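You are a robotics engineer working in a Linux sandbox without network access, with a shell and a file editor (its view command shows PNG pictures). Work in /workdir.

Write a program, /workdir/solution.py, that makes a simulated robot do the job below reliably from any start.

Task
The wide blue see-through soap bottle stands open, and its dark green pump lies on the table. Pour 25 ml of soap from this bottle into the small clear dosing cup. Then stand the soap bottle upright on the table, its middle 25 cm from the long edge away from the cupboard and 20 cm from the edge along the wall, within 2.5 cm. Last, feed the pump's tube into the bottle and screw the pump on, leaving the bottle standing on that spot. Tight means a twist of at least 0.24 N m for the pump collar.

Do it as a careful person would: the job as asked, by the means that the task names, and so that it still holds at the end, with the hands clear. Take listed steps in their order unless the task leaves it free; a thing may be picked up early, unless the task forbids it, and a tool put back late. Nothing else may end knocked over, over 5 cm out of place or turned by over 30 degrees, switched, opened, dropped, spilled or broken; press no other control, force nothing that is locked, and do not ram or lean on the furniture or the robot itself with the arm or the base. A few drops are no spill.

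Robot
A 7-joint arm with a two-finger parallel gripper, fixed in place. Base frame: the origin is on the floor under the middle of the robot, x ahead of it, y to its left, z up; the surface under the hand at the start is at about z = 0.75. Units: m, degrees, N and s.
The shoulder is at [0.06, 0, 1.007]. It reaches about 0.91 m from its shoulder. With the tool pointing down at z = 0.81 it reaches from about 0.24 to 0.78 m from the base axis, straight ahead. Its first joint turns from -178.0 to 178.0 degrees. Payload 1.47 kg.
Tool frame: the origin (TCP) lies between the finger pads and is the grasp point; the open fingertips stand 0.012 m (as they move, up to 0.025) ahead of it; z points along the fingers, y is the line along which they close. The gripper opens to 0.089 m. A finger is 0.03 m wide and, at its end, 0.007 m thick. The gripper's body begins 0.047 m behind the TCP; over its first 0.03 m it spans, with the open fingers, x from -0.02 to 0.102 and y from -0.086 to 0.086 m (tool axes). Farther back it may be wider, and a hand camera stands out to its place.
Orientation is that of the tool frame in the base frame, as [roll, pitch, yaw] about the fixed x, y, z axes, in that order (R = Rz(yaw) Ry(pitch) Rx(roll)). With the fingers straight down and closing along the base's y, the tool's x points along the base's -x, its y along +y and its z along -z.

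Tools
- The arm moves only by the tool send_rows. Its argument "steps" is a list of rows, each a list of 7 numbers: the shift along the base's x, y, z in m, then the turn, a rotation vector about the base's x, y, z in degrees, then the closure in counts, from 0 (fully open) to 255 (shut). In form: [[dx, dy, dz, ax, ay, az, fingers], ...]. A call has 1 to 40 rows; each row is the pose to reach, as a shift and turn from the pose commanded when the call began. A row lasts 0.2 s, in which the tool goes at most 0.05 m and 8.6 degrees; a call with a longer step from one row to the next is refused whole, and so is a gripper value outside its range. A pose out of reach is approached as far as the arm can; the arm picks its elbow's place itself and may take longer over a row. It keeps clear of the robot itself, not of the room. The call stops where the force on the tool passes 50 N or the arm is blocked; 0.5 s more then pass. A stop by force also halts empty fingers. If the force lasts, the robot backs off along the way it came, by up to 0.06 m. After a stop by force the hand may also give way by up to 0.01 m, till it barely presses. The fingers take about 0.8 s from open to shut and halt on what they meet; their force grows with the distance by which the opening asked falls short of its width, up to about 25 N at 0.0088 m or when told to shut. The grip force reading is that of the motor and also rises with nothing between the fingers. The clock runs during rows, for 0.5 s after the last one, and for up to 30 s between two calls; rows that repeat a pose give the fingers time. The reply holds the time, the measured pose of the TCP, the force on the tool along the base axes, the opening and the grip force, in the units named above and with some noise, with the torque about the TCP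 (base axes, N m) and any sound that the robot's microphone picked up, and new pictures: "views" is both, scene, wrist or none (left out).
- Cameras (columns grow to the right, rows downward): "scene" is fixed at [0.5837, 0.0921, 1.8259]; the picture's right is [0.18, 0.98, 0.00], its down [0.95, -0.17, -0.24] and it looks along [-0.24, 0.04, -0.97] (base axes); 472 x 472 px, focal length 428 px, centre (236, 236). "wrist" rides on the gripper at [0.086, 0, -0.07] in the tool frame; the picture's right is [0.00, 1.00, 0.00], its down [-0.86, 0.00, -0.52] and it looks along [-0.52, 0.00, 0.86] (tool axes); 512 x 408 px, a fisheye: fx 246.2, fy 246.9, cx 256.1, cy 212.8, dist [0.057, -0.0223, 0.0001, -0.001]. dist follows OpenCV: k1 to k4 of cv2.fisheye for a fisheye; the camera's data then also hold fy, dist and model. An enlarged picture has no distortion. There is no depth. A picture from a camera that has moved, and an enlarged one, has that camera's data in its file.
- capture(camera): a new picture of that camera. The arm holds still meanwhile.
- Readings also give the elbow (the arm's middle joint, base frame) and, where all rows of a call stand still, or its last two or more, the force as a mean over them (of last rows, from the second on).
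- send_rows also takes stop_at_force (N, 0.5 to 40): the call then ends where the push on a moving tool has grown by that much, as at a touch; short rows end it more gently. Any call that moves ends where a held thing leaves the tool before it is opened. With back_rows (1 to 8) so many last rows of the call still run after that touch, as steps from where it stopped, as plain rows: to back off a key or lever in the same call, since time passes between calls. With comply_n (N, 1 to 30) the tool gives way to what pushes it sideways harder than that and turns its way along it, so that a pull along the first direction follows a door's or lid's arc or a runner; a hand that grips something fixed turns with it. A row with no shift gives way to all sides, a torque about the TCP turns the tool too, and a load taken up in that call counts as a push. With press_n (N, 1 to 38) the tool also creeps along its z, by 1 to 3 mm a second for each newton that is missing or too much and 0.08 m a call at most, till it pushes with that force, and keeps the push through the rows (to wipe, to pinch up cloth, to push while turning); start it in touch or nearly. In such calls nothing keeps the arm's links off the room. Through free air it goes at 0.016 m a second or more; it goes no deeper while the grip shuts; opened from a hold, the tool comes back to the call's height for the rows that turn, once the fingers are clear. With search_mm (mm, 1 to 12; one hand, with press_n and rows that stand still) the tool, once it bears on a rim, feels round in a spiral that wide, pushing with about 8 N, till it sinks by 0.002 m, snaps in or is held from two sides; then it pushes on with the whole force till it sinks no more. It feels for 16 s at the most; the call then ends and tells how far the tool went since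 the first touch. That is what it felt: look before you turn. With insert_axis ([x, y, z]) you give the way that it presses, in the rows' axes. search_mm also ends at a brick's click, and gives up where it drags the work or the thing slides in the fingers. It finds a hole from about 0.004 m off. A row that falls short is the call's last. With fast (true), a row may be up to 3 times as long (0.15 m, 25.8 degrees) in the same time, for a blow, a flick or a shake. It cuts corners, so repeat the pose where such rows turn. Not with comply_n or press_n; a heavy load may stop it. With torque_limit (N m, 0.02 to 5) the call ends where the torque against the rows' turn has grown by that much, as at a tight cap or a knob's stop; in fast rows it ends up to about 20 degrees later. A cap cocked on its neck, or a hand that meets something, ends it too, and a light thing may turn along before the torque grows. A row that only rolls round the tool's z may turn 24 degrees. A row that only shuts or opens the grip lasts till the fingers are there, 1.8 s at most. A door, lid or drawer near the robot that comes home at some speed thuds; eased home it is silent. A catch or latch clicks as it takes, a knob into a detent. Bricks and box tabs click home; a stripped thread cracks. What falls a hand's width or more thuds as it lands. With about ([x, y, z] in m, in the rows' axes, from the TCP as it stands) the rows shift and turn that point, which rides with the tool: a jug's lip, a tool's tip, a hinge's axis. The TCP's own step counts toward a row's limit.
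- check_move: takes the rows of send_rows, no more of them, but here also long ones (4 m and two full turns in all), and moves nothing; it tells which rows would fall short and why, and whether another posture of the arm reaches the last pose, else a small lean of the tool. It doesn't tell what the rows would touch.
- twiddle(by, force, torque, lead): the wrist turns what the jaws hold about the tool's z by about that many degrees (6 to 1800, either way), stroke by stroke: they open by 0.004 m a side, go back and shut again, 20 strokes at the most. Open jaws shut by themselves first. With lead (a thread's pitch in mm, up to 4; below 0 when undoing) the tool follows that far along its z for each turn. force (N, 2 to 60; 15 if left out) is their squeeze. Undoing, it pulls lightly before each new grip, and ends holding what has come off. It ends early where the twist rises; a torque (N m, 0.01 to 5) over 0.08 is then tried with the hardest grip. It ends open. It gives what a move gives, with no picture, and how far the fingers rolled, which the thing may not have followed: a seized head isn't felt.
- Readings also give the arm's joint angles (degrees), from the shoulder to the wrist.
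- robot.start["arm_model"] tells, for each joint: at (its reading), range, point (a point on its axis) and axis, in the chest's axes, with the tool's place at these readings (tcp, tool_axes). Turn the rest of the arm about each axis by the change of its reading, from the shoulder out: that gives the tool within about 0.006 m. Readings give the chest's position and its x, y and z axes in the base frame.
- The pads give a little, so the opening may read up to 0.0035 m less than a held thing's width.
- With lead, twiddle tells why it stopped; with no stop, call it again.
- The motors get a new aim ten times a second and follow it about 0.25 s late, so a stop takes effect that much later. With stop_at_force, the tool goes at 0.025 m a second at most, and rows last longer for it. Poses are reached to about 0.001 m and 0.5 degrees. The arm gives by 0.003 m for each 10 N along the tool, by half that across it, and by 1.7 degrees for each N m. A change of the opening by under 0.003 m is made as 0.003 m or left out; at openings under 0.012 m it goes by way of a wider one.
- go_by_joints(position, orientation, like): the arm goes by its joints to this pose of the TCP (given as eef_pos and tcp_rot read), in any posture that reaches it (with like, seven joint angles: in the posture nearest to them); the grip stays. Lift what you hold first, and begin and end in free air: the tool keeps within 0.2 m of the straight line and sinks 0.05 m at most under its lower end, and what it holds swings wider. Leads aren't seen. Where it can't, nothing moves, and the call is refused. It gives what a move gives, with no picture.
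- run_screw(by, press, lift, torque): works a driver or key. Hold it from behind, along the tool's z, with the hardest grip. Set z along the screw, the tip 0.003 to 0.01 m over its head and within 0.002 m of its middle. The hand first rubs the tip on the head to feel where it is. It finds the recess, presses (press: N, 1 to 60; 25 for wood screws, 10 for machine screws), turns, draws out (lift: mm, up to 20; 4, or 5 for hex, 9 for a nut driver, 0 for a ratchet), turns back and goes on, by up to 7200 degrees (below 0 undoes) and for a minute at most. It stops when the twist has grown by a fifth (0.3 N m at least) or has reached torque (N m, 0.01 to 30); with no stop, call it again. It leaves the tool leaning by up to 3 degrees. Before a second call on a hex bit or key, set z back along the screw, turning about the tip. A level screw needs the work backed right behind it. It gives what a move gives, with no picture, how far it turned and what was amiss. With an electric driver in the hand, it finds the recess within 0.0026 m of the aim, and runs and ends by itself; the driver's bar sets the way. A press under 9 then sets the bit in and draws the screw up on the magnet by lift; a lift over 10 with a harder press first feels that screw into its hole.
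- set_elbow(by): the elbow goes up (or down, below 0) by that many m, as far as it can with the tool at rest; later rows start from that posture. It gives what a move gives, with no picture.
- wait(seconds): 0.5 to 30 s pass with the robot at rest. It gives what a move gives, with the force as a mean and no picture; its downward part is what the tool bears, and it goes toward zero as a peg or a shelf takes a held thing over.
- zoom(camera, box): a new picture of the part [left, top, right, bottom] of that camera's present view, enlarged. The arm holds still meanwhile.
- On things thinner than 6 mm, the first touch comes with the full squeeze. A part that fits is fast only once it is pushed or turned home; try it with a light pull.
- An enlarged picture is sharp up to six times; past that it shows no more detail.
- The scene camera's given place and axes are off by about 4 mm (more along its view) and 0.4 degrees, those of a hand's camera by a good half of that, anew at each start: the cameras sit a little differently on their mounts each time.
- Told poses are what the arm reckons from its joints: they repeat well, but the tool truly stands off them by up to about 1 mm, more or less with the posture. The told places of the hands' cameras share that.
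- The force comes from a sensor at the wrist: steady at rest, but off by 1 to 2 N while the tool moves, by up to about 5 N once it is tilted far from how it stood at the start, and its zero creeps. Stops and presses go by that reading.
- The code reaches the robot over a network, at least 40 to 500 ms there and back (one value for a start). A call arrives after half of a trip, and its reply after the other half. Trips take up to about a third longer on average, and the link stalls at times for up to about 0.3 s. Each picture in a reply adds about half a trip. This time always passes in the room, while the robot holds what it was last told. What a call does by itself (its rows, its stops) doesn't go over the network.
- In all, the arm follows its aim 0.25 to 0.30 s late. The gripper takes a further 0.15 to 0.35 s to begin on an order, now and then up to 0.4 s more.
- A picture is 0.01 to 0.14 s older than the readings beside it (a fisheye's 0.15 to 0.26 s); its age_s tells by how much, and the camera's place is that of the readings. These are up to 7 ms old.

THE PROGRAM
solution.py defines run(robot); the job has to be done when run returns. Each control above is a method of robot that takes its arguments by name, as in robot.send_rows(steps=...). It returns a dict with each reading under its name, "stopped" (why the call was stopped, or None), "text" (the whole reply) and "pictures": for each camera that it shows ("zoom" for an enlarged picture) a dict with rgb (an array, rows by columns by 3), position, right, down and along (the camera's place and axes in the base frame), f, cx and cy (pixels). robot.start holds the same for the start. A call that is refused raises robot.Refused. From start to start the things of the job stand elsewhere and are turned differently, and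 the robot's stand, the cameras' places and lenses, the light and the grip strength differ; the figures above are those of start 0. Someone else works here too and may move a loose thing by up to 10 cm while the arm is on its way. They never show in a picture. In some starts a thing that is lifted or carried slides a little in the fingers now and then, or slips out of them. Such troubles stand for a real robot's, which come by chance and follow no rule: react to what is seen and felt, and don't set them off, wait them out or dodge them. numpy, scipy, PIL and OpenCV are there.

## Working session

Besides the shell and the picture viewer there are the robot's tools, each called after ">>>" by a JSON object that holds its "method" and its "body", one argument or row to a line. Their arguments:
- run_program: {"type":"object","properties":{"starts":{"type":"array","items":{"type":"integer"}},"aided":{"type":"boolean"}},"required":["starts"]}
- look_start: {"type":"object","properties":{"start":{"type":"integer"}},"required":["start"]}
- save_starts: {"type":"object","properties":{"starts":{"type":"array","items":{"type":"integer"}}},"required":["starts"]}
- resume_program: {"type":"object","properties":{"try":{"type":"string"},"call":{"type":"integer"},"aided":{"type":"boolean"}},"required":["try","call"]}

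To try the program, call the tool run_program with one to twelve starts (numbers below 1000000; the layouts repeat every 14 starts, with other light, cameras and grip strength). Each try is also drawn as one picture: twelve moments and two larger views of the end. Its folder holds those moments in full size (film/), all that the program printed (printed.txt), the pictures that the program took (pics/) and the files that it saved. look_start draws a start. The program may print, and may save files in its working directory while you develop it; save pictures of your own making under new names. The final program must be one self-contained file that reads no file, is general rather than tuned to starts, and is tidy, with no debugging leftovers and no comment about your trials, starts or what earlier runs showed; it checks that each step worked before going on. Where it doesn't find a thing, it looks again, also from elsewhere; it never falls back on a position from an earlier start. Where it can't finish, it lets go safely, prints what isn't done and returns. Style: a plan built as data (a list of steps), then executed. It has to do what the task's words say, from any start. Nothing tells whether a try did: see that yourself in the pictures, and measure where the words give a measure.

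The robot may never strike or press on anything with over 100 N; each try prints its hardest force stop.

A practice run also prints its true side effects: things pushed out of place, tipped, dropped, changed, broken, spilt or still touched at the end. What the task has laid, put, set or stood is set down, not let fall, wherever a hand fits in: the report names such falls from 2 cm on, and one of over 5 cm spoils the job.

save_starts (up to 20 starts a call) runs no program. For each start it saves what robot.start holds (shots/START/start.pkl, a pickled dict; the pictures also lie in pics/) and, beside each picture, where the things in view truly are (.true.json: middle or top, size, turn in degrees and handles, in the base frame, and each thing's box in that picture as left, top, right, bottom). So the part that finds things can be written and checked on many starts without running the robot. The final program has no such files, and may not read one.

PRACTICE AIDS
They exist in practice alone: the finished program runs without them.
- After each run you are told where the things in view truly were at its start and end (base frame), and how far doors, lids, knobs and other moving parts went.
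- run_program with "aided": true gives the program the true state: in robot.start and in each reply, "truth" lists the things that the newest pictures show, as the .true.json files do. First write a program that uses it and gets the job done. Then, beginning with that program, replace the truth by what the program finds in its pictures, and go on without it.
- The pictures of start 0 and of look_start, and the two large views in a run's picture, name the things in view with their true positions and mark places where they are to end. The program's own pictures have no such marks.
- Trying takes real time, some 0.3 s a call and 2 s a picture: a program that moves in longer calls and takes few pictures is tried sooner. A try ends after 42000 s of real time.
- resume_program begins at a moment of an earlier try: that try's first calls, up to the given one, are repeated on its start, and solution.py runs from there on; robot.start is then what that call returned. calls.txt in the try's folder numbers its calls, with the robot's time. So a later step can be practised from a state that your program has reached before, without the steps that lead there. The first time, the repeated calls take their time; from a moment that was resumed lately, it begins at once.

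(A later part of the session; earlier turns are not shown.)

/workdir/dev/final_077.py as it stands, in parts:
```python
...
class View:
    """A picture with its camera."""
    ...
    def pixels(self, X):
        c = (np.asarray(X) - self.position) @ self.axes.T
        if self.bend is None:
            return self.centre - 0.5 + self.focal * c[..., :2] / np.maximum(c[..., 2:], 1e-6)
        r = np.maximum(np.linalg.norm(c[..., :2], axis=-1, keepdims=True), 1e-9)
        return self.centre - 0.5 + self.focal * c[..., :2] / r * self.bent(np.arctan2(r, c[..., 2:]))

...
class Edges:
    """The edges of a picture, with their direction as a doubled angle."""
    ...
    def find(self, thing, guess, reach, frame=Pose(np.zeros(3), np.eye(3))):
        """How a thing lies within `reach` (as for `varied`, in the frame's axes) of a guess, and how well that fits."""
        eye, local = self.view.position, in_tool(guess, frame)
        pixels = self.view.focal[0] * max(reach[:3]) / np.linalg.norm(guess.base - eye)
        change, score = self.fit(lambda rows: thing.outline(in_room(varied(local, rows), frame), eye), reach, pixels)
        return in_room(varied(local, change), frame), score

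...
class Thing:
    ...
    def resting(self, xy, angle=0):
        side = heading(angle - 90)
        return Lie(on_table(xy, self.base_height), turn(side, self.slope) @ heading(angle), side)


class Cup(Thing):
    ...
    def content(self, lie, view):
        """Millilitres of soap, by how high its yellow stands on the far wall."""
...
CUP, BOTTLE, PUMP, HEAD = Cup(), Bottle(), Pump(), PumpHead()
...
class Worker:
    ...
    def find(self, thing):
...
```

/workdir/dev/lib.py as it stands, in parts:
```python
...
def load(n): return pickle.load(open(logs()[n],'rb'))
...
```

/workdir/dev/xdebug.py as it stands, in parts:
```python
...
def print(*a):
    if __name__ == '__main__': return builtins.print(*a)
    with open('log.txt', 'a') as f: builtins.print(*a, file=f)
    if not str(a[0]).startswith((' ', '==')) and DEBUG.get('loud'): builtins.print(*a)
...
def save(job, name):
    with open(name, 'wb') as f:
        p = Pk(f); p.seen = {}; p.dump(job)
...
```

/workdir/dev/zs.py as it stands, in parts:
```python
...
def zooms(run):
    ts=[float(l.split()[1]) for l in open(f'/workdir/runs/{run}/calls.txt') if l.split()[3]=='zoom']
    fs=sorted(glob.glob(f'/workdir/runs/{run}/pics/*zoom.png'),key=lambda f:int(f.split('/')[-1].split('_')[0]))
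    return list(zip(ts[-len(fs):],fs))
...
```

>>> {"method": "run_program", "body": {
  "starts": [117,118,119,120,121,122,123,124,125,126,127,128],
  "aided": false
}}

```text
start 117: the program ran to its end; ended at 646 s after 345 calls; force stops 0; side effects: none; picture: runs/077_start117/film.png
truly, at the start (base frame, m): soap pump bottle middle [0.665, 0.468, 0.817], turned -41.0 degrees; dosing cup middle [0.467, -0.096, 0.774], turned 68.0 degrees; table top top [0.7, -0.025, 0.75], turned 0.0 degrees; jar lid middle [0.59, -0.2, 0.779], turned 0.0 degrees; travel jar middle [0.59, -0.2, 0.766], turned 0.0 degrees
truly, at the end (base frame, m): soap pump bottle middle [0.485, 0.407, 0.817], turned -143.0 degrees; soap pump middle [0.489, 0.408, 0.913], slid to -0.0 (shut 0.0, open 0.011); pump swivel middle [0.485, 0.407, 0.893], turned to -0.0 degrees (shut 0.0, open 360.0); pump collar middle [0.485, 0.407, 0.825], turned 18.0 degrees; white spray button middle [0.835, 0.446, 0.859], slid to -0.0 (shut 0.0, open 0.005); spray hood middle [0.835, 0.446, 0.856], turned -25.0 degrees; spray top middle [0.835, 0.446, 0.803], turned -25.0 degrees; slim spray bottle middle [0.835, 0.446, 0.795], turned -25.0 degrees; blue spray button middle [0.896, 0.436, 0.874], slid to -0.0 (shut 0.0, open 0.005); spray top middle [0.896, 0.436, 0.811], turned 20.0 degrees; tall spray bottle middle [0.896, 0.436, 0.803], turned 20.0 degrees
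truly, parts that move: white spray button slides from 0 (shut) to 5 (open) mm: -0 at the start, -0 to -0 on the way, -0 at the end; blue spray button slides from 0 (shut) to 5 (open) mm: -0 at the start, -0 to -0 on the way, -0 at the end; soap pump slides from 0 (shut) to 11 (open) mm: -0 at the start, -0 to -0 on the way, -0 at the end; pump swivel turns from 0 (shut) to 360 (open) degrees: -0 at the start, -0 to -0 on the way, -0 at the end; kitchen scale tare button slides from 0 (shut) to 2 (open) mm: -0 at the start, -0 to -0 on the way, -0 at the end
Done, with 25.4 ml in the cup.

start 118: the program ran to its end; ended at 594 s after 344 calls; force stops 0; side effects: none; picture: runs/077_start118/film.png
truly, at the start (base frame, m): soap pump bottle middle [0.41, 0.057, 0.817], turned 158.0 degrees; dosing cup middle [0.506, 0.082, 0.774], turned 87.0 degrees; table top top [0.75, -0.025, 0.75], turned 0.0 degrees; jar lid middle [0.64, -0.2, 0.779], turned 0.0 degrees
truly, at the end (base frame, m): soap pump bottle middle [0.534, 0.405, 0.817], turned 97.0 degrees; dosing cup middle [0.506, 0.082, 0.774], turned 87.0 degrees; table top top [0.75, -0.025, 0.75], turned 0.0 degrees; soap pump middle [0.537, 0.408, 0.913], slid to -0.0 (shut 0.0, open 0.011); pump swivel middle [0.534, 0.405, 0.893], turned to -0.0 degrees (shut 0.0, open 360.0); pump collar middle [0.534, 0.405, 0.825], turned 42.0 degrees; white spray button middle [0.749, 0.277, 0.859], slid to -0.0 (shut 0.0, open 0.005); spray hood middle [0.749, 0.277, 0.856], turned -25.0 degrees; spray top middle [0.749, 0.277, 0.803], turned -25.0 degrees; blue spray button middle [0.811, 0.267, 0.874], slid to -0.0 (shut 0.0, open 0.005); slim spray bottle middle [0.749, 0.277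, 0.795], turned -25.0 degrees; spray top middle [0.811, 0.267, 0.811], turned 20.0 degrees; tall spray bottle middle [0.811, 0.267, 0.803], turned 20.0 degrees
truly, parts that move: white spray button slides from 0 (shut) to 5 (open) mm: -0 at the start, -0 to -0 on the way, -0 at the end; blue spray button slides from 0 (shut) to 5 (open) mm: -0 at the start, -0 to -0 on the way, -0 at the end; soap pump slides from 0 (shut) to 11 (open) mm: -0 at the start, -0 to -0 on the way, -0 at the end; pump swivel turns from 0 (shut) to 360 (open) degrees: -0 at the start, -0 to -0 on the way, -0 at the end
Done, with 23.4 ml in the cup.

start 119: the program ran to its end; ended at 677 s after 326 calls; force stops 0; side effects: none; picture: runs/077_start119/film.png
truly, at the start (base frame, m): soap pump bottle middle [0.615, 0.453, 0.817], turned 126.0 degrees; dosing cup middle [0.469, 0.05, 0.774], turned -58.0 degrees; table top top [0.7, 0.025, 0.75], turned 0.0 degrees
truly, at the end (base frame, m): soap pump bottle middle [0.486, 0.456, 0.817], turned 59.0 degrees; dosing cup middle [0.469, 0.05, 0.774], turned -58.0 degrees; soap pump middle [0.49, 0.457, 0.913], slid to -0.0 (shut 0.0, open 0.011); pump swivel middle [0.486, 0.456, 0.893], turned to -0.0 degrees (shut 0.0, open 360.0); pump collar middle [0.486, 0.456, 0.825], turned 13.0 degrees; white spray button middle [0.699, 0.582, 0.859], slid to -0.0 (shut 0.0, open 0.005); spray hood middle [0.699, 0.582, 0.856], turned -25.0 degrees; spray top middle [0.699, 0.582, 0.803], turned -25.0 degrees; blue spray button middle [0.761, 0.572, 0.874], slid to -0.0 (shut 0.0, open 0.005); spray top middle [0.761, 0.572, 0.811], turned 20.0 degrees; slim spray bottle middle [0.699, 0.582, 0.795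], turned -25.0 degrees; tall spray bottle middle [0.761, 0.572, 0.803], turned 20.0 degrees
truly, parts that move: white spray button slides from 0 (shut) to 5 (open) mm: -0 at the start, -0 to -0 on the way, -0 at the end; blue spray button slides from 0 (shut) to 5 (open) mm: -0 at the start, -0 to -0 on the way, -0 at the end; soap pump slides from 0 (shut) to 11 (open) mm: -0 at the start, -0 to -0 on the way, -0 at the end; pump swivel turns from 0 (shut) to 360 (open) degrees: -0 at the start, -0 to -0 on the way, -0 at the end
Done, with 24.3 ml in the cup.

start 120: the program ran to its end; ended at 756 s after 443 calls; force stops 0; side effects: none; picture: runs/077_start120/film.png
truly, at the start (base frame, m): soap pump bottle middle [0.31, 0.141, 0.817], turned -148.0 degrees; dosing cup middle [0.268, 0.007, 0.774], turned -152.0 degrees; table top top [0.7, -0.025, 0.75], turned 0.0 degrees; pump collar middle [0.654, 0.239, 0.771], turned 0.0 degrees; soap pump middle [0.656, 0.151, 0.76], slid to -0.0 (shut 0.0, open 0.011)
truly, at the end (base frame, m): soap pump bottle middle [0.491, 0.404, 0.817], turned -32.0 degrees; table top top [0.7, -0.025, 0.75], turned 0.0 degrees; soap pump middle [0.495, 0.406, 0.913], slid to -0.0 (shut 0.0, open 0.011); pump swivel middle [0.491, 0.404, 0.893], turned to 0.1 degrees (shut 0.0, open 360.0); pump collar middle [0.491, 0.404, 0.825], turned 26.0 degrees; white spray button middle [0.699, 0.482, 0.859], slid to -0.0 (shut 0.0, open 0.005); spray hood middle [0.699, 0.482, 0.856], turned -25.0 degrees; spray top middle [0.699, 0.482, 0.803], turned -25.0 degrees; blue spray button middle [0.761, 0.472, 0.874], slid to -0.0 (shut 0.0, open 0.005); spray top middle [0.761, 0.472, 0.811],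 turned 20.0 degrees; slim spray bottle middle [0.699, 0.482, 0.795], turned -25.0 degrees; tall spray bottle middle [0.761, 0.472, 0.803], turned 20.0 degrees
truly, parts that move: soap pump slides from 0 (shut) to 11 (open) mm: -0 at the start, -0 to -0 on the way, -0 at the end; white spray button slides from 0 (shut) to 5 (open) mm: -0 at the start, -0 to -0 on the way, -0 at the end; blue spray button slides from 0 (shut) to 5 (open) mm: -0 at the start, -0 to -0 on the way, -0 at the end; pump swivel turns from 0 (shut) to 360 (open) degrees: -0 at the start, -0 to 0.1 on the way, 0.1 at the end
pour the dose into the cup: only 22.5 ml are in the cup
pick up the pump: a move did not arrive: stopped in row 6: the held thing left the tool; the commanded pose is now the measured one
the pump slipped out of the fingers
Done, with 31.0 ml in the cup.

start 121: the program ran to its end; ended at 565 s after 342 calls; force stops 0; side effects: none; picture: runs/077_start121/film.png
truly, at the start (base frame, m): soap pump bottle middle [0.577, 0.412, 0.817], turned 158.0 degrees; dosing cup middle [0.755, 0.079, 0.774], turned -37.0 degrees; table top top [0.7, 0.025, 0.75], turned 0.0 degrees
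truly, at the end (base frame, m): soap pump bottle middle [0.488, 0.456, 0.817], turned 70.0 degrees; dosing cup middle [0.755, 0.079, 0.774], turned -37.0 degrees; table top top [0.7, 0.025, 0.75], turned 0.0 degrees; soap pump middle [0.492, 0.455, 0.913], slid to -0.0 (shut 0.0, open 0.011); pump swivel middle [0.488, 0.456, 0.893], turned to -0.0 degrees (shut 0.0, open 360.0); pump collar middle [0.488, 0.456, 0.825], turned -16.0 degrees; white spray button middle [0.78, 0.496, 0.859], slid to -0.0 (shut 0.0, open 0.005); spray hood middle [0.78, 0.496, 0.856], turned -25.0 degrees; spray top middle [0.78, 0.496, 0.803], turned -25.0 degrees; slim spray bottle middle [0.78, 0.496, 0.795], turned -25.0 degrees; blue spray button middle [0.841, 0.486, 0.874], slid to -0.0 (shut 0.0, open 0.005); spray top middle [0.841, 0.486, 0.811], turned 20.0 degrees; tall spray bottle middle [0.841, 0.486, 0.803], turned 20.0 degrees
truly, parts that move: white spray button slides from 0 (shut) to 5 (open) mm: -0 at the start, -0 to -0 on the way, -0 at the end; blue spray button slides from 0 (shut) to 5 (open) mm: -0 at the start, -0 to -0 on the way, -0 at the end; soap pump slides from 0 (shut) to 11 (open) mm: -0 at the start, -0 to -0 on the way, -0 at the end; pump swivel turns from 0 (shut) to 360 (open) degrees: -0 at the start, -0 to -0 on the way, -0 at the end
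Done, with 24.4 ml in the cup.

start 122: the program ran to its end; ended at 620 s after 376 calls; force stops 0; side effects: none; picture: runs/077_start122/film.png
truly, at the start (base frame, m): soap pump bottle middle [0.319, 0.225, 0.817], turned 84.0 degrees; dosing cup middle [0.395, 0.117, 0.774], turned -160.0 degrees; table top top [0.7, -0.025, 0.75], turned 0.0 degrees; pump collar middle [0.654, 0.239, 0.771], turned 0.0 degrees; soap pump middle [0.656, 0.151, 0.76], slid to -0.0 (shut 0.0, open 0.011); white spray button middle [0.782, 0.446, 0.859], slid to -0.0 (shut 0.0, open 0.005); spray top middle [0.782, 0.446, 0.803], turned -25.0 degrees
truly, at the end (base frame, m): soap pump bottle middle [0.487, 0.405, 0.817], turned 0.0 degrees; dosing cup middle [0.395, 0.117, 0.774], turned -160.0 degrees; table top top [0.7, -0.025, 0.75], turned 0.0 degrees; soap pump middle [0.491, 0.405, 0.913], slid to -0.0 (shut 0.0, open 0.011); pump swivel middle [0.487, 0.405, 0.893], turned to 0.0 degrees (shut 0.0, open 360.0); pump collar middle [0.487, 0.405, 0.825], turned -3.0 degrees; white spray button middle [0.782, 0.446, 0.859], slid to -0.0 (shut 0.0, open 0.005); spray hood middle [0.782, 0.446, 0.856], turned -25.0 degrees; spray top middle [0.782, 0.446, 0.803], turned -25.0 degrees; slim spray bottle middle [0.782, 0.446, 0.795], turned -25.0 degrees; tall spray bottle middle [0.844, 0.436, 0.803], turned 20.0 degrees
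truly, parts that move: soap pump slides from 0 (shut) to 11 (open) mm: -0 at the start, -0 to -0 on the way, -0 at the end; white spray button slides from 0 (shut) to 5 (open) mm: -0 at the start, -0 to -0 on the way, -0 at the end; blue spray button slides from 0 (shut) to 5 (open) mm: -0 at the start, -0 to -0 on the way, -0 at the end; pump swivel turns from 0 (shut) to 360 (open) degrees: -0 at the start, -0 to -0 on the way, 0 at the end
Done, with 24.6 ml in the cup.

start 123: the program ran to its end; ended at 856 s after 455 calls; force stops 0; side effects: none; picture: runs/077_start123/film.png
truly, at the start (base frame, m): soap pump bottle middle [0.471, 0.085, 0.817], turned 4.0 degrees; dosing cup middle [0.288, -0.186, 0.774], turned -100.0 degrees; table top top [0.7, -0.025, 0.75], turned 0.0 degrees; jar lid middle [0.59, -0.2, 0.779], turned 0.0 degrees; bottle cap middle [0.6, -0.33, 0.831], turned -85.0 degrees; travel jar middle [0.59, -0.2, 0.766], turned 0.0 degrees; medium travel bottle middle [0.6, -0.33, 0.793], turned -85.0 degrees; bottle cap middle [0.69, -0.335, 0.831], turned -95.0 degrees; medium travel bottle middle [0.69, -0.335, 0.793], turned -95.0 degrees; sponge middle [0.72, -0.2, 0.766]
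truly, at the end (base frame, m): soap pump bottle middle [0.486, 0.406, 0.817], turned 135.0 degrees; dosing cup middle [0.288, -0.186, 0.774], turned -100.0 degrees; table top top [0.7, -0.025, 0.75], turned 0.0 degrees; soap pump middle [0.49, 0.407, 0.913], slid to -0.0 (shut 0.0, open 0.011); pump swivel middle [0.486, 0.406, 0.893], turned to 0.5 degrees (shut 0.0, open 360.0); pump collar middle [0.486, 0.406, 0.825], turned 13.0 degrees; white spray button middle [0.699, 0.318, 0.859], slid to -0.0 (shut 0.0, open 0.005); spray hood middle [0.699, 0.318, 0.856], turned -25.0 degrees; spray top middle [0.699, 0.318, 0.803], turned -25.0 degrees; blue spray button middle [0.761, 0.308, 0.874], slid to -0.0 (shut 0.0, open 0.005); slim spray bottle middle [0.699, 0.318, 0.795], turned -25.0 degrees; spray top middle [0.761, 0.308, 0.811], turned 20.0 degrees; tall spray bottle middle [0.761, 0.308, 0.803], turned 20.0 degrees
truly, parts that move: soap pump slides from 0 (shut) to 11 (open) mm: -0 at the start, -0 to -0 on the way, -0 at the end; pump swivel turns from 0 (shut) to 360 (open) degrees: -0 at the start, -0 to 0.5 on the way, 0.5 at the end; white spray button slides from 0 (shut) to 5 (open) mm: -0 at the start, -0 to -0 on the way, -0 at the end; blue spray button slides from 0 (shut) to 5 (open) mm: -0 at the start, -0 to -0 on the way, -0 at the end; kitchen scale tare button slides from 0 (shut) to 2 (open) mm: -0 at the start, -0 to -0 on the way, -0 at the end
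pour the dose into the cup: only 22.4 ml are in the cup
Done, with 24.5 ml in the cup.

start 124: the program ran to its end; ended at 790 s after 397 calls; force stops 0; side effects: none; picture: runs/077_start124/film.png
truly, at the start (base frame, m): soap pump bottle middle [0.393, 0.07, 0.817], turned 81.0 degrees; dosing cup middle [0.678, -0.079, 0.774], turned -80.0 degrees; table top top [0.7, -0.025, 0.75], turned 0.0 degrees; soap pump middle [0.656, 0.151, 0.76], slid to -0.0 (shut 0.0, open 0.011); pump collar middle [0.654, 0.239, 0.771], turned 0.0 degrees; white spray button middle [0.699, 0.343, 0.859], slid to -0.0 (shut 0.0, open 0.005); spray hood middle [0.699, 0.343, 0.856], turned -25.0 degrees; jar lid middle [0.59, -0.2, 0.779], turned 0.0 degrees; spray top middle [0.699, 0.343, 0.803], turned -25.0 degrees; travel jar middle [0.59, -0.2, 0.766], turned 0.0 degrees; blue spray button middle [0.761, 0.333, 0.874], slid to -0.0 (shut 0.0, open 0.005); spray top middle [0.761, 0.333, 0.811], turned 20.0 degrees; slim spray bottle middle [0.699, 0.343, 0.795], turned -25.0 degrees
truly, at the end (base frame, m): soap pump bottle middle [0.491, 0.41, 0.817], turned -135.0 degrees; dosing cup middle [0.678, -0.079, 0.774], turned -80.0 degrees; soap pump middle [0.495, 0.411, 0.913], slid to -0.0 (shut 0.0, open 0.011); pump swivel middle [0.491, 0.41, 0.893], turned to -0.0 degrees (shut 0.0, open 360.0); pump collar middle [0.491, 0.41, 0.825], turned 13.0 degrees; white spray button middle [0.699, 0.343, 0.859], slid to -0.0 (shut 0.0, open 0.005); spray hood middle [0.699, 0.343, 0.856], turned -25.0 degrees; spray top middle [0.699, 0.343, 0.803], turned -25.0 degrees; blue spray button middle [0.761, 0.333, 0.874], slid to -0.0 (shut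 0.0, open 0.005); slim spray bottle middle [0.699, 0.343, 0.795], turned -25.0 degrees; spray top middle [0.761, 0.333, 0.811], turned 20.0 degrees; tall spray bottle middle [0.761, 0.333, 0.803], turned 20.0 degrees
truly, parts that move: soap pump slides from 0 (shut) to 11 (open) mm: -0 at the start, -0 to -0 on the way, -0 at the end; white spray button slides from 0 (shut) to 5 (open) mm: -0 at the start, -0 to -0 on the way, -0 at the end; blue spray button slides from 0 (shut) to 5 (open) mm: -0 at the start, -0 to -0 on the way, -0 at the end; pump swivel turns from 0 (shut) to 360 (open) degrees: -0 at the start, -0 to -0 on the way, -0 at the end; kitchen scale tare button slides from 0 (shut) to 2 (open) mm: -0 at the start, -0 to -0 on the way, -0 at the end
pour the dose into the cup: only 22.4 ml are in the cup
Done, with 24.6 ml in the cup.

start 125: the program ran to its end; ended at 622 s after 304 calls; force stops 0; side effects: none; picture: runs/077_start125/film.png
truly, at the start (base frame, m): soap pump bottle middle [0.276, 0.19, 0.817], turned 125.0 degrees; dosing cup middle [0.519, 0.0, 0.774], turned 113.0 degrees; table top top [0.7, 0.025, 0.75], turned 0.0 degrees; jar lid middle [0.59, -0.15, 0.779], turned 0.0 degrees; travel jar middle [0.59, -0.15, 0.766], turned 0.0 degrees; bottle cap middle [0.6, -0.28, 0.831], turned -85.0 degrees; sponge middle [0.72, -0.15, 0.766]; medium travel bottle middle [0.6, -0.28, 0.793], turned -85.0 degrees; bottle cap middle [0.69, -0.285, 0.831], turned -95.0 degrees; medium travel bottle middle [0.69, -0.285, 0.793], turned -95.0 degrees; soap pump middle [0.656, 0.201, 0.76], slid to -0.0 (shut 0.0, open 0.011); pump swivel middle [0.653, 0.222, 0.763], turned to -0.0 degrees (shut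 0.0, open 360.0); pump collar middle [0.654, 0.289, 0.771], turned 0.0 degrees; funnel middle [0.795, -0.27, 0.787], turned 110.0 degrees
truly, at the end (base frame, m): soap pump bottle middle [0.491, 0.454, 0.817], turned -7.0 degrees; soap pump middle [0.496, 0.454, 0.913], slid to -0.0 (shut 0.0, open 0.011); pump swivel middle [0.491, 0.454, 0.893], turned to 0.0 degrees (shut 0.0, open 360.0); pump collar middle [0.491, 0.454, 0.825], turned 0.0 degrees; white spray button middle [0.699, 0.367, 0.859], slid to -0.0 (shut 0.0, open 0.005); spray hood middle [0.699, 0.367, 0.856], turned -25.0 degrees; spray top middle [0.699, 0.367, 0.803], turned -25.0 degrees; blue spray button middle [0.761, 0.357, 0.874], slid to -0.0 (shut 0.0, open 0.005); slim spray bottle middle [0.699, 0.367, 0.795], turned -25.0 degrees; spray top middle [0.761, 0.357, 0.811], turned 20.0 degrees; tall spray bottle middle [0.761, 0.357, 0.803], turned 20.0 degrees
truly, parts that move: soap pump slides from 0 (shut) to 11 (open) mm: -0 at the start, -0 to -0 on the way, -0 at the end; pump swivel turns from 0 (shut) to 360 (open) degrees: -0 at the start, -0 to -0 on the way, 0 at the end; white spray button slides from 0 (shut) to 5 (open) mm: -0 at the start, -0 to -0 on the way, -0 at the end; blue spray button slides from 0 (shut) to 5 (open) mm: -0 at the start, -0 to -0 on the way, -0 at the end; kitchen scale tare button slides from 0 (shut) to 2 (open) mm: -0 at the start, -0 to -0 on the way, -0 at the end
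Done, with 24.3 ml in the cup.

start 126: the program ran to its end; ended at 617 s after 344 calls; force stops 0; side effects: none; picture: runs/077_start126/film.png
truly, at the start (base frame, m): soap pump bottle middle [0.389, 0.142, 0.817], turned 77.0 degrees; dosing cup middle [0.328, -0.102, 0.774], turned 143.0 degrees; table top top [0.7, 0.025, 0.75], turned 0.0 degrees; white spray button middle [0.556, 0.496, 0.859], slid to -0.0 (shut 0.0, open 0.005); spray hood middle [0.556, 0.496, 0.856], turned -25.0 degrees; spray top middle [0.556, 0.496, 0.803], turned -25.0 degrees; blue spray button middle [0.617, 0.486, 0.874], slid to -0.0 (shut 0.0, open 0.005); slim spray bottle middle [0.556, 0.496, 0.795], turned -25.0 degrees; spray top middle [0.617, 0.486, 0.811], turned 20.0 degrees; tall spray bottle middle [0.617, 0.486, 0.803], turned 20.0 degrees; pump collar middle [0.654, 0.289, 0.771], turned 0.0 degrees
truly, at the end (base frame, m): soap pump bottle middle [0.485, 0.454, 0.817], turned -93.0 degrees; soap pump middle [0.482, 0.451, 0.913], slid to -0.0 (shut 0.0, open 0.011); pump swivel middle [0.485, 0.454, 0.893], turned to -0.0 degrees (shut 0.0, open 360.0); pump collar middle [0.485, 0.454, 0.825], turned -137.0 degrees; blue spray button middle [0.617, 0.486, 0.874], slid to -0.0 (shut 0.0, open 0.005); white spray button middle [0.556, 0.496, 0.859], slid to -0.0 (shut 0.0, open 0.005); spray hood middle [0.556, 0.496, 0.856], turned -25.0 degrees; spray top middle [0.617, 0.486, 0.811], turned 20.0 degrees; spray top middle [0.556, 0.496, 0.803], turned -25.0 degrees; tall spray bottle middle [0.617, 0.486, 0.803], turned 20.0 degrees; slim spray bottle middle [0.556, 0.496, 0.795], turned -25.0 degrees
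truly, parts that move: white spray button slides from 0 (shut) to 5 (open) mm: -0 at the start, -0 to -0 on the way, -0 at the end; blue spray button slides from 0 (shut) to 5 (open) mm: -0 at the start, -0 to -0 on the way, -0 at the end; soap pump slides from 0 (shut) to 11 (open) mm: -0 at the start, -0 to -0 on the way, -0 at the end; kitchen scale tare button slides from 0 (shut) to 2 (open) mm: -0 at the start, -0 to -0 on the way, -0 at the end; pump swivel turns from 0 (shut) to 360 (open) degrees: -0 at the start, -0 to -0 on the way, -0 at the end
Done, with 23.8 ml in the cup.

start 127: the program ran to its end; ended at 624 s after 339 calls; force stops 0; side effects: none; picture: runs/077_start127/film.png
truly, at the start (base frame, m): soap pump bottle middle [0.567, -0.013, 0.817], turned 37.0 degrees; dosing cup middle [0.381, 0.006, 0.774], turned 122.0 degrees; table top top [0.7, -0.075, 0.75], turned 0.0 degrees; bottle cap middle [0.6, -0.38, 0.831], turned -85.0 degrees; jar lid middle [0.59, -0.25, 0.779], turned 0.0 degrees; medium travel bottle middle [0.6, -0.38, 0.793], turned -85.0 degrees; bottle cap middle [0.69, -0.385, 0.831], turned -95.0 degrees; medium travel bottle middle [0.69, -0.385, 0.793], turned -95.0 degrees; sponge middle [0.72, -0.25, 0.766]
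truly, at the end (base frame, m): soap pump bottle middle [0.484, 0.358, 0.817], turned -17.0 degrees; dosing cup middle [0.381, 0.006, 0.774], turned 122.0 degrees; table top top [0.7, -0.075, 0.75], turned 0.0 degrees; soap pump middle [0.487, 0.361, 0.913], slid to -0.0 (shut 0.0, open 0.011); pump swivel middle [0.484, 0.358, 0.893], turned to -0.0 degrees (shut 0.0, open 360.0); pump collar middle [0.484, 0.358, 0.825], turned 44.0 degrees; white spray button middle [0.699, 0.25, 0.859], slid to -0.0 (shut 0.0, open 0.005); spray hood middle [0.699, 0.25, 0.856], turned -25.0 degrees; spray top middle [0.699, 0.25, 0.803], turned -25.0 degrees; blue spray button middle [0.761, 0.24, 0.874], slid to -0.0 (shut 0.0, open 0.005); slim spray bottle middle [0.699, 0.25, 0.795], turned -25.0 degrees; spray top middle [0.761, 0.24, 0.811], turned 20.0 degrees; tall spray bottle middle [0.761, 0.24, 0.803], turned 20.0 degrees
truly, parts that move: soap pump slides from 0 (shut) to 11 (open) mm: -0 at the start, -0 to -0 on the way, -0 at the end; pump swivel turns from 0 (shut) to 360 (open) degrees: -0 at the start, -0 to -0 on the way, -0 at the end; white spray button slides from 0 (shut) to 5 (open) mm: -0 at the start, -0 to -0 on the way, -0 at the end; blue spray button slides from 0 (shut) to 5 (open) mm: -0 at the start, -0 to -0 on the way, -0 at the end
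Done, with 24.9 ml in the cup.

start 128: the program ran to its end; ended at 665 s after 341 calls; force stops 0; side effects: none; picture: runs/077_start128/film.png
truly, at the start (base frame, m): soap pump bottle middle [0.521, 0.189, 0.817], turned -136.0 degrees; dosing cup middle [0.529, 0.003, 0.774], turned 134.0 degrees; table top top [0.75, 0.025, 0.75], turned 0.0 degrees; soap pump middle [0.706, 0.201, 0.76], slid to -0.0 (shut 0.0, open 0.011)
truly, at the end (base frame, m): soap pump bottle middle [0.534, 0.457, 0.817], turned 79.0 degrees; soap pump middle [0.538, 0.458, 0.913], slid to -0.0 (shut 0.0, open 0.011); pump swivel middle [0.534, 0.457, 0.893], turned to 0.1 degrees (shut 0.0, open 360.0); pump collar middle [0.534, 0.457, 0.825], turned 3.0 degrees; white spray button middle [0.623, 0.496, 0.859], slid to -0.0 (shut 0.0, open 0.005); blue spray button middle [0.685, 0.486, 0.874], slid to -0.0 (shut 0.0, open 0.005); spray hood middle [0.623, 0.496, 0.856], turned -25.0 degrees; spray top middle [0.623, 0.496, 0.803], turned -25.0 degrees; spray top middle [0.685, 0.486, 0.811], turned 20.0 degrees; slim spray bottle middle [0.623, 0.496, 0.795], turned -25.0 degrees; tall spray bottle middle [0.685, 0.486, 0.803], turned 20.0 degrees
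truly, parts that move: soap pump slides from 0 (shut) to 11 (open) mm: -0 at the start, -0 to -0 on the way, -0 at the end; white spray button slides from 0 (shut) to 5 (open) mm: -0 at the start, -0 to -0 on the way, -0 at the end; blue spray button slides from 0 (shut) to 5 (open) mm: -0 at the start, -0 to -0 on the way, -0 at the end; pump swivel turns from 0 (shut) to 360 (open) degrees: -0 at the start, -0 to 0.1 on the way, 0.1 at the end
Done, with 26.5 ml in the cup.
```

```bash
cd /workdir; sed -n '/^class Cup/,/^class Bottle/p' dev/src/d3_things.py; ls runs/077_start120 runs/077_start120/pics | head -20; ls runs/077_start120/pics | wc -l; cat runs/077_start120/pics/$(ls runs/077_start120/pics | grep json | sed -n 40p); cat dev/t6.py
```

```text
class Cup(Thing):
    """Measured from its foot."""

    name = "dosing cup"
    shape = Shape([[(1, 18.3), (47, 24.15)]], rings=[(48, 24.45), (1, 18.05)], spacing=2.0)
    girth = [(0.012, 0.022), (0.036, 0.028)]
    marks = marks(ring(11, 5) + ring(17, 45), ring(36, 5) + ring(36, 45) + ring(12, 110))
    play, good_fit = (0.015, 0.015, 0.013, 0, 0, 0, 0), 0.32
    # What it holds when the soap, which climbs the wall a little, shows up to these heights.
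    LEVELS, MILLILITRES = [0.001, 0.0092, 0.0172, 0.0244, 0.0313, 0.0376, 0.048], [0, 7.0, 16.2, 25.3, 34.9, 44.3, 61.4]

    def content(self, lie, view):
        """Millilitres of soap, by how high its yellow stands on the far wall."""
        height, angle = np.meshgrid(np.arange(0, 0.046, 0.0001), np.radians(np.r_[-50:-12, 13:51]), indexing="ij")
        away = unit((lie.base - view.position) * [1, 1, 0])
        out = np.cos(angle)[..., None] * away + np.sin(angle)[..., None] * np.cross(UP, away)
        wall = lie.base + height[..., None] * UP + (0.01765 + 0.127 * height)[..., None] * out
        red, green, blue = np.moveaxis(np.log(view.sample(view.rgb, view.pixels(wall), 0.0) + 4), -1, 0)
        yellow = np.median(green - blue - 1.1 * (red - green), axis=1)
        wet = np.nonzero(yellow > np.median(yellow[-40:]) + 0.16)[0]
        return float(np.interp(height[wet[-1], 0] + 0.00018, self.LEVELS, self.MILLILITRES)) if len(wet) else 0.0


class Bottle(Thing):
runs/077_start120:
calls.txt
film
film.png
pics
printed.txt
solution.py

runs/077_start120/pics:
000_scene.json
000_scene.png
000_wrist.json
000_wrist.png
002_wrist.json
002_wrist.png
003_scene.json
003_scene.png
005_wrist.json
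005_wrist.png
011_wrist.json
280
{"position": [0.3075, 0.0479, 0.8472], "right": [0.7056, -0.7086, 0.0026], "down": [-0.3206, -0.3159, 0.893], "along": [-0.6318, -0.631, -0.4501], "f": 450.9, "cx": 264.6, "cy": 483.3, "age_s": 0.215}import re,glob
import sys
for f in sorted(glob.glob(f'runs/{sys.argv[1]}_start*/log.txt')):
    t=open(f).read(); out=[]
    for blk in t.split('== ')[1:]:
        if not blk.startswith('tighten'): continue
        m=re.findall(r"'press_n': ([\d.]+)\} t [\d.]+ p \[[^,]*, [^,]*, ([\d.]+)\].*?T \[[^,]*, [^,]*, ([-\d.]+)\] w [\d.]+ ([\d.]+)",blk); r=re.search(r'rel (-?\d+)',blk)
        if len(m)>=3: out.append(f"{float(m[0][0]):.0f}N T{float(m[1][2])-float(m[0][2]):.2f} sl{(float(m[0][1])-float(m[2][1]))*1000:.0f} r{r and r.group(1)}")
        ff=m[0][3] if m else ''
    s=re.findall(r'seat None rel (-?\d+)',t)
    if out: print(f.split('/')[1],ff,'|',' | '.join(out))
```

```bash
cd /workdir; awk '$2>95 && $2<330 {printf "%s:%s:%s ", $1, $2, substr($4,1,4)}' runs/077_start120/calls.txt
```

```text
57:95.2:go_b 58:95.4:zoom 59:96.0:zoom 60:100.4:send 61:100.6:zoom 62:101.2:zoom 63:105.5:send 64:105.7:zoom 65:106.3:zoom 66:110.1:send 67:110.3:zoom 68:110.9:zoom 69:115.3:send 70:116.5:wait 71:116.7:zoom 72:117.3:zoom 73:121.7:send 74:122.8:wait 75:123.0:zoom 76:123.6:zoom 77:128.0:send 78:129.2:wait 79:129.5:zoom 80:130.1:zoom 81:134.4:send 82:135.6:wait 83:135.8:zoom 84:136.4:zoom 85:140.6:send 86:141.8:wait 87:142.0:zoom 88:142.5:zoom 89:147.0:send 90:148.2:wait 91:148.3:zoom 92:149.1:zoom 93:153.4:send 94:154.6:wait 95:154.8:zoom 96:155.3:zoom 97:159.7:send 98:160.8:wait 99:161.0:zoom 100:161.6:zoom 101:165.8:send 102:166.9:wait 103:167.1:zoom 104:167.8:zoom 105:172.0:send 106:173.2:wait 107:173.4:zoom 108:173.9:zoom 109:174.9:send 110:175.1:zoom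 111:176.1:send 112:176.2:zoom 113:177.2:send 114:177.4:zoom 115:178.4:send 116:178.6:zoom 117:179.6:send 118:179.7:zoom 119:180.7:send 120:180.9:zoom 121:181.8:send 122:182.0:zoom 123:183.0:send 124:183.1:zoom 125:185.5:send 126:189.2:wait 127:190.7:send 128:193.4:wait 129:193.6:zoom 130:195.7:wait 131:197.2:send 132:199.0:send 133:201.1:go_b 134:202.7:go_b 135:204.7:go_b 136:204.8:zoom 137:205.4:zoom 138:209.7:send 139:209.9:zoom 140:210.4:zoom 141:214.6:send 142:214.8:zoom 143:215.3:zoom 144:219.5:send 145:219.7:zoom 146:220.3:zoom 147:223.7:send 148:224.8:wait 149:225.0:zoom 150:225.6:zoom 151:228.9:send 152:230.1:wait 153:230.3:zoom 154:230.8:zoom 155:234.2:send 156:235.4:wait 157:235.6:zoom 158:236.2:zoom 159:239.4:send 160:240.6:wait 161:240.8:zoom 162:241.3:zoom 163:244.5:send 164:245.7:wait 165:245.9:zoom 166:246.4:zoom 167:249.5:send 168:250.7:wait 169:250.9:zoom 170:251.4:zoom 171:254.6:send 172:255.7:wait 173:255.9:zoom 174:256.4:zoom 175:259.5:send 176:260.7:wait 177:260.9:zoom 178:261.4:zoom 179:264.4:send 180:265.6:wait 181:265.7:zoom 182:266.3:zoom 183:269.3:send 184:270.5:wait 185:270.7:zoom 186:271.2:zoom 187:274.2:send 188:275.4:wait 189:275.6:zoom 190:276.1:zoom 191:279.0:send 192:280.2:wait 193:280.4:zoom 194:280.9:zoom 195:284.0:send 196:285.1:wait 197:285.4:zoom 198:285.9:zoom 199:289.3:send 200:290.4:wait 201:290.6:zoom 202:291.2:zoom 203:294.4:send 204:295.6:wait 205:295.8:zoom 206:296.3:zoom 207:297.6:send 208:301.3:wait 209:302.8:send 210:305.5:wait 211:305.8:zoom 212:307.6:send 213:309.5:send 214:311.4:go_b 215:313.8:go_b 216:314.0:zoom 217:318.0:send 218:321.1:send 219:322.5:send 220:324.0:send 221:325.5:send 222:327.4:send 223:327.6:zoom 
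```

```bash
cd /workdir; cat > dev/t7.py <<'EOF'
"""Offline: the levels read in a try's close-ups of the cup.  t7.py RUN x y"""
import sys, glob, json, importlib.util, numpy as np
from PIL import Image
spec = importlib.util.spec_from_file_location('s', '/workdir/dev/final_077.py'); s = importlib.util.module_from_spec(spec); spec.loader.exec_module(s)
def series(run, x, y):
    calls = [l.split() for l in open(f'/workdir/runs/{run}/calls.txt') if l[0].isdigit()]; times = {int(c[0]): float(c[1]) for c in calls}; kind = {int(c[0]): c[3] for c in calls}
    lie = s.CUP.resting(np.array([x, y])); out = []
    for f in sorted(glob.glob(f'/workdir/runs/{run}/pics/*_zoom.json')):
        n = int(f.split('/')[-1].split('_')[0]); d = json.load(open(f)); d['rgb'] = np.array(Image.open(f[:-4] + 'png').convert('RGB')); v = s.View(d)
        px = v.pixels(lie.base + 0.024 * s.UP)
        if np.linalg.norm(px - v.size / 2) > 0.13 * v.size[0] or np.linalg.norm(v.position - lie.base) > 0.2: continue
        fit, sc = s.Edges(v).find(s.CUP, lie, s.CUP.play)
        if sc > 0.3: out.append((n, times[n], s.CUP.content(fit, v), v.axes[2][2]))
    return out
if __name__ == '__main__':
    for n, t, d, a in series(sys.argv[1], float(sys.argv[2]), float(sys.argv[3])): print(f"{n}:{t}:{d:.1f}", end='  ')
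EOF
python3 dev/t7.py 077_start120 0.268 0.007; echo; echo; python3 dev/t7.py 077_start123 0.288 -0.186; echo; echo; python3 dev/t7.py 077_start124 0.678 -0.079
```

```text
77:128.0:0.0  80:130.1:0.0  84:136.4:0.0  89:147.0:0.0  94:154.6:0.0  99:161.0:0.0  103:167.1:0.0  108:173.9:0.0  113:177.2:0.0  117:179.6:0.0  122:182.0:0.0  127:190.7:0.0  131:197.2:3.1  132:199.0:3.1  135:204.7:3.9  137:205.4:5.2  139:209.9:7.6  141:214.6:9.3  143:215.3:11.7  145:219.7:14.9  147:223.7:17.2  149:225.0:19.5  155:234.2:22.5  167:249.5:22.2  170:251.4:22.2  173:255.9:21.9  178:261.4:22.1  182:266.3:22.0  186:271.2:22.0  191:279.0:21.9  195:284.0:21.9  200:290.4:21.9  204:295.6:21.9  208:301.3:21.7  213:309.5:21.7  217:318.0:21.7  221:325.5:21.6  226:333.2:21.6  230:343.1:20.9  234:347.3:21.0  239:357.0:26.7  240:357.2:29.4  245:362.0:31.1  

81:145.5:0.0  84:152.2:0.0  88:159.1:0.0  93:166.4:0.0  98:174.4:0.0  103:185.8:0.0  107:192.7:0.0  112:200.9:0.0  117:208.2:0.0  121:211.7:0.0  126:215.1:0.0  131:219.4:0.0  135:227.8:0.0  140:237.0:0.0  144:244.6:5.1  145:245.4:5.4  148:250.6:8.4  150:255.0:9.3  152:259.8:11.0  154:260.8:13.2  156:265.6:15.4  158:266.7:17.2  160:271.3:19.6  166:278.3:22.4  178:295.8:22.5  181:300.9:22.4  184:306.5:22.1  189:312.6:22.1  193:318.5:22.1  197:324.1:22.1  202:330.3:22.1  206:335.9:22.1  211:346.1:22.1  215:354.6:22.1  219:364.1:22.1  224:373.5:22.2  228:383.4:22.4  232:390.9:22.7  237:398.0:23.0  241:407.7:23.9  242:409.3:23.9  248:418.0:24.5  

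78:149.4:0.0  81:155.4:0.0  85:162.8:0.0  90:171.6:0.0  95:179.3:0.0  100:187.5:0.0  105:199.3:0.0  109:206.6:0.0  114:215.3:0.0  119:219.7:0.0  123:223.1:0.0  128:226.9:0.0  133:237.0:0.0  137:244.4:0.0  142:253.2:5.4  143:253.5:4.0  145:258.8:7.6  147:260.0:10.2  149:264.8:12.3  151:269.1:14.0  153:270.9:15.5  156:276.9:17.2  158:278.2:19.7  164:289.4:22.4  173:302.3:22.5  176:308.0:22.4  179:312.6:22.2  184:319.9:22.4  188:326.2:22.2  192:332.0:22.2  197:338.4:22.2  201:344.3:22.2  206:355.4:22.2  210:361.8:22.2  214:368.7:22.2  219:379.8:22.5  223:386.7:22.6  227:397.0:23.0  232:405.9:23.4  236:412.6:23.9  237:417.4:24.0  243:429.3:24.6  
```

```bash
cd /workdir; sed -n '/^class Bottle/,/^class Pump(/p' dev/src/d3_things.py; python3 - <<'EOF'
import glob, json, numpy as np
from PIL import Image, ImageDraw
fs = [f for f in sorted(glob.glob('runs/077_start120/pics/*_zoom.png')) if 220 <= int(f.split('/')[-1][:3]) <= 245]
im = Image.new('RGB', (5 * 280, 3 * 280))
for i, f in enumerate(fs[:15]):
    p = Image.open(f).convert('RGB').resize((280, 280)); d = json.load(open(f[:-3] + 'json'))
    ImageDraw.Draw(p).text((3, 3), f"{f.split('/')[-1][:3]} {np.degrees(np.arcsin(-d['along'][2])):.1f}", fill='yellow'); im.paste(p, (i % 5 * 280, i // 5 * 280))
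im.save('dev/m120.png')
EOF
```

```text
class Bottle(Thing):
    """Measured from its mouth, with its axis pointing out of it."""

    name = "soap bottle"
    shape = Shape([[(-133.8, 0), (-133.8, 29.1), (-127.8, 32.55), (-43, 32.55),
                    (-37, 31.9), (-30.8, 29.4), (-24.9, 24.6), (-20.7, 17.4)],
                   [(-44, 31.45), (-43, 31.45), (-37.3, 30.8), (-31.4, 28.4), (-25.8, 23.9), (-21.8, 17.1)]],
                  rings=[(0, 11.3), (0, 9.1)] * 2)
    girth = [(-0.108, 0.04), (-0.075, 0.036), (-0.048, 0.035), (-0.01, 0.016)]
    marks = marks(ring(20, 50) + ring(22, 90) + ring(5, 120), ring(50, 50) + ring(48, 90) + ring(40, 120))
    base_height = 0.134
    good_fit = 0.3
    PLAY_ON_TABLE = (0.005, 0.005, 0, 0, 0, 0, 0)
    width, opening = 0.062, WIDEST
    play_in_hand, loose_at = (0.035, 0.004, 0.035, 2, 25, 2, 0), (0.018, 20)
    PITCH = 35
    grasps = dict.fromkeys(range(-180, 180, 15), 0)             # azimuth: handicap

    def grasp(self, lie, azimuth):
        R = hand_axes(azimuth, self.PITCH)
        return Pose(lie.base - 0.056 * UP - 0.004 * R[:, 2], R)

    def way_in(self, grasp):
        back = -heading(bearing(grasp.R[:, 2]))
        return [shifted(grasp, by) for by in (0.085 * back + 0.09 * UP, 0.085 * back + 0.02 * UP, 0.04 * back, 0)]


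class Pump(Thing):
```

View /workdir/dev/m120.png

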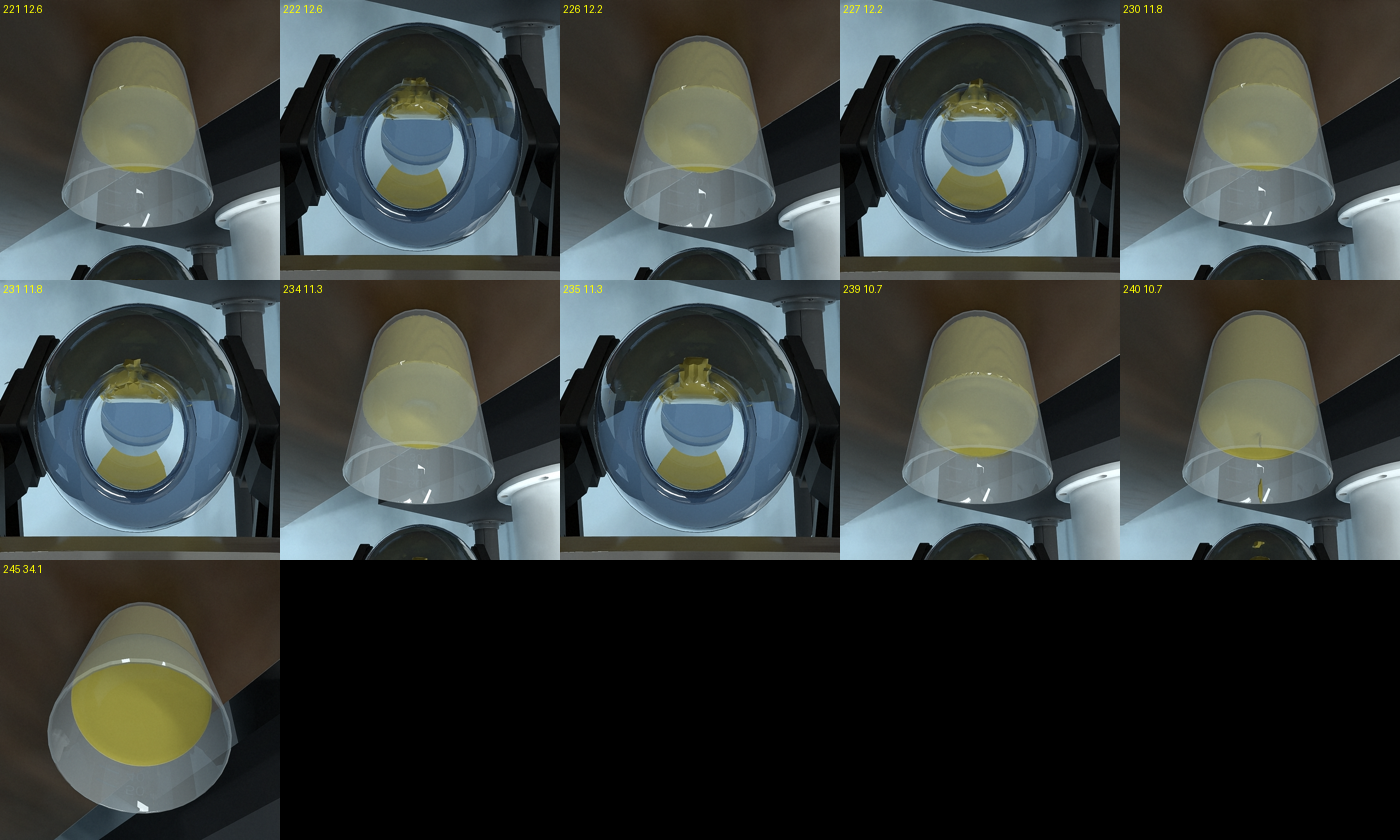

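>>> {"method": "save_starts", "body": {
  "starts": [120,123,124]
}}

```text
shots/120: start.pkl, pics/000_scene.true.json, pics/000_wrist.true.json
shots/123: start.pkl, pics/000_scene.true.json, pics/000_wrist.true.json
shots/124: start.pkl, pics/000_scene.true.json, pics/000_wrist.true.json
```

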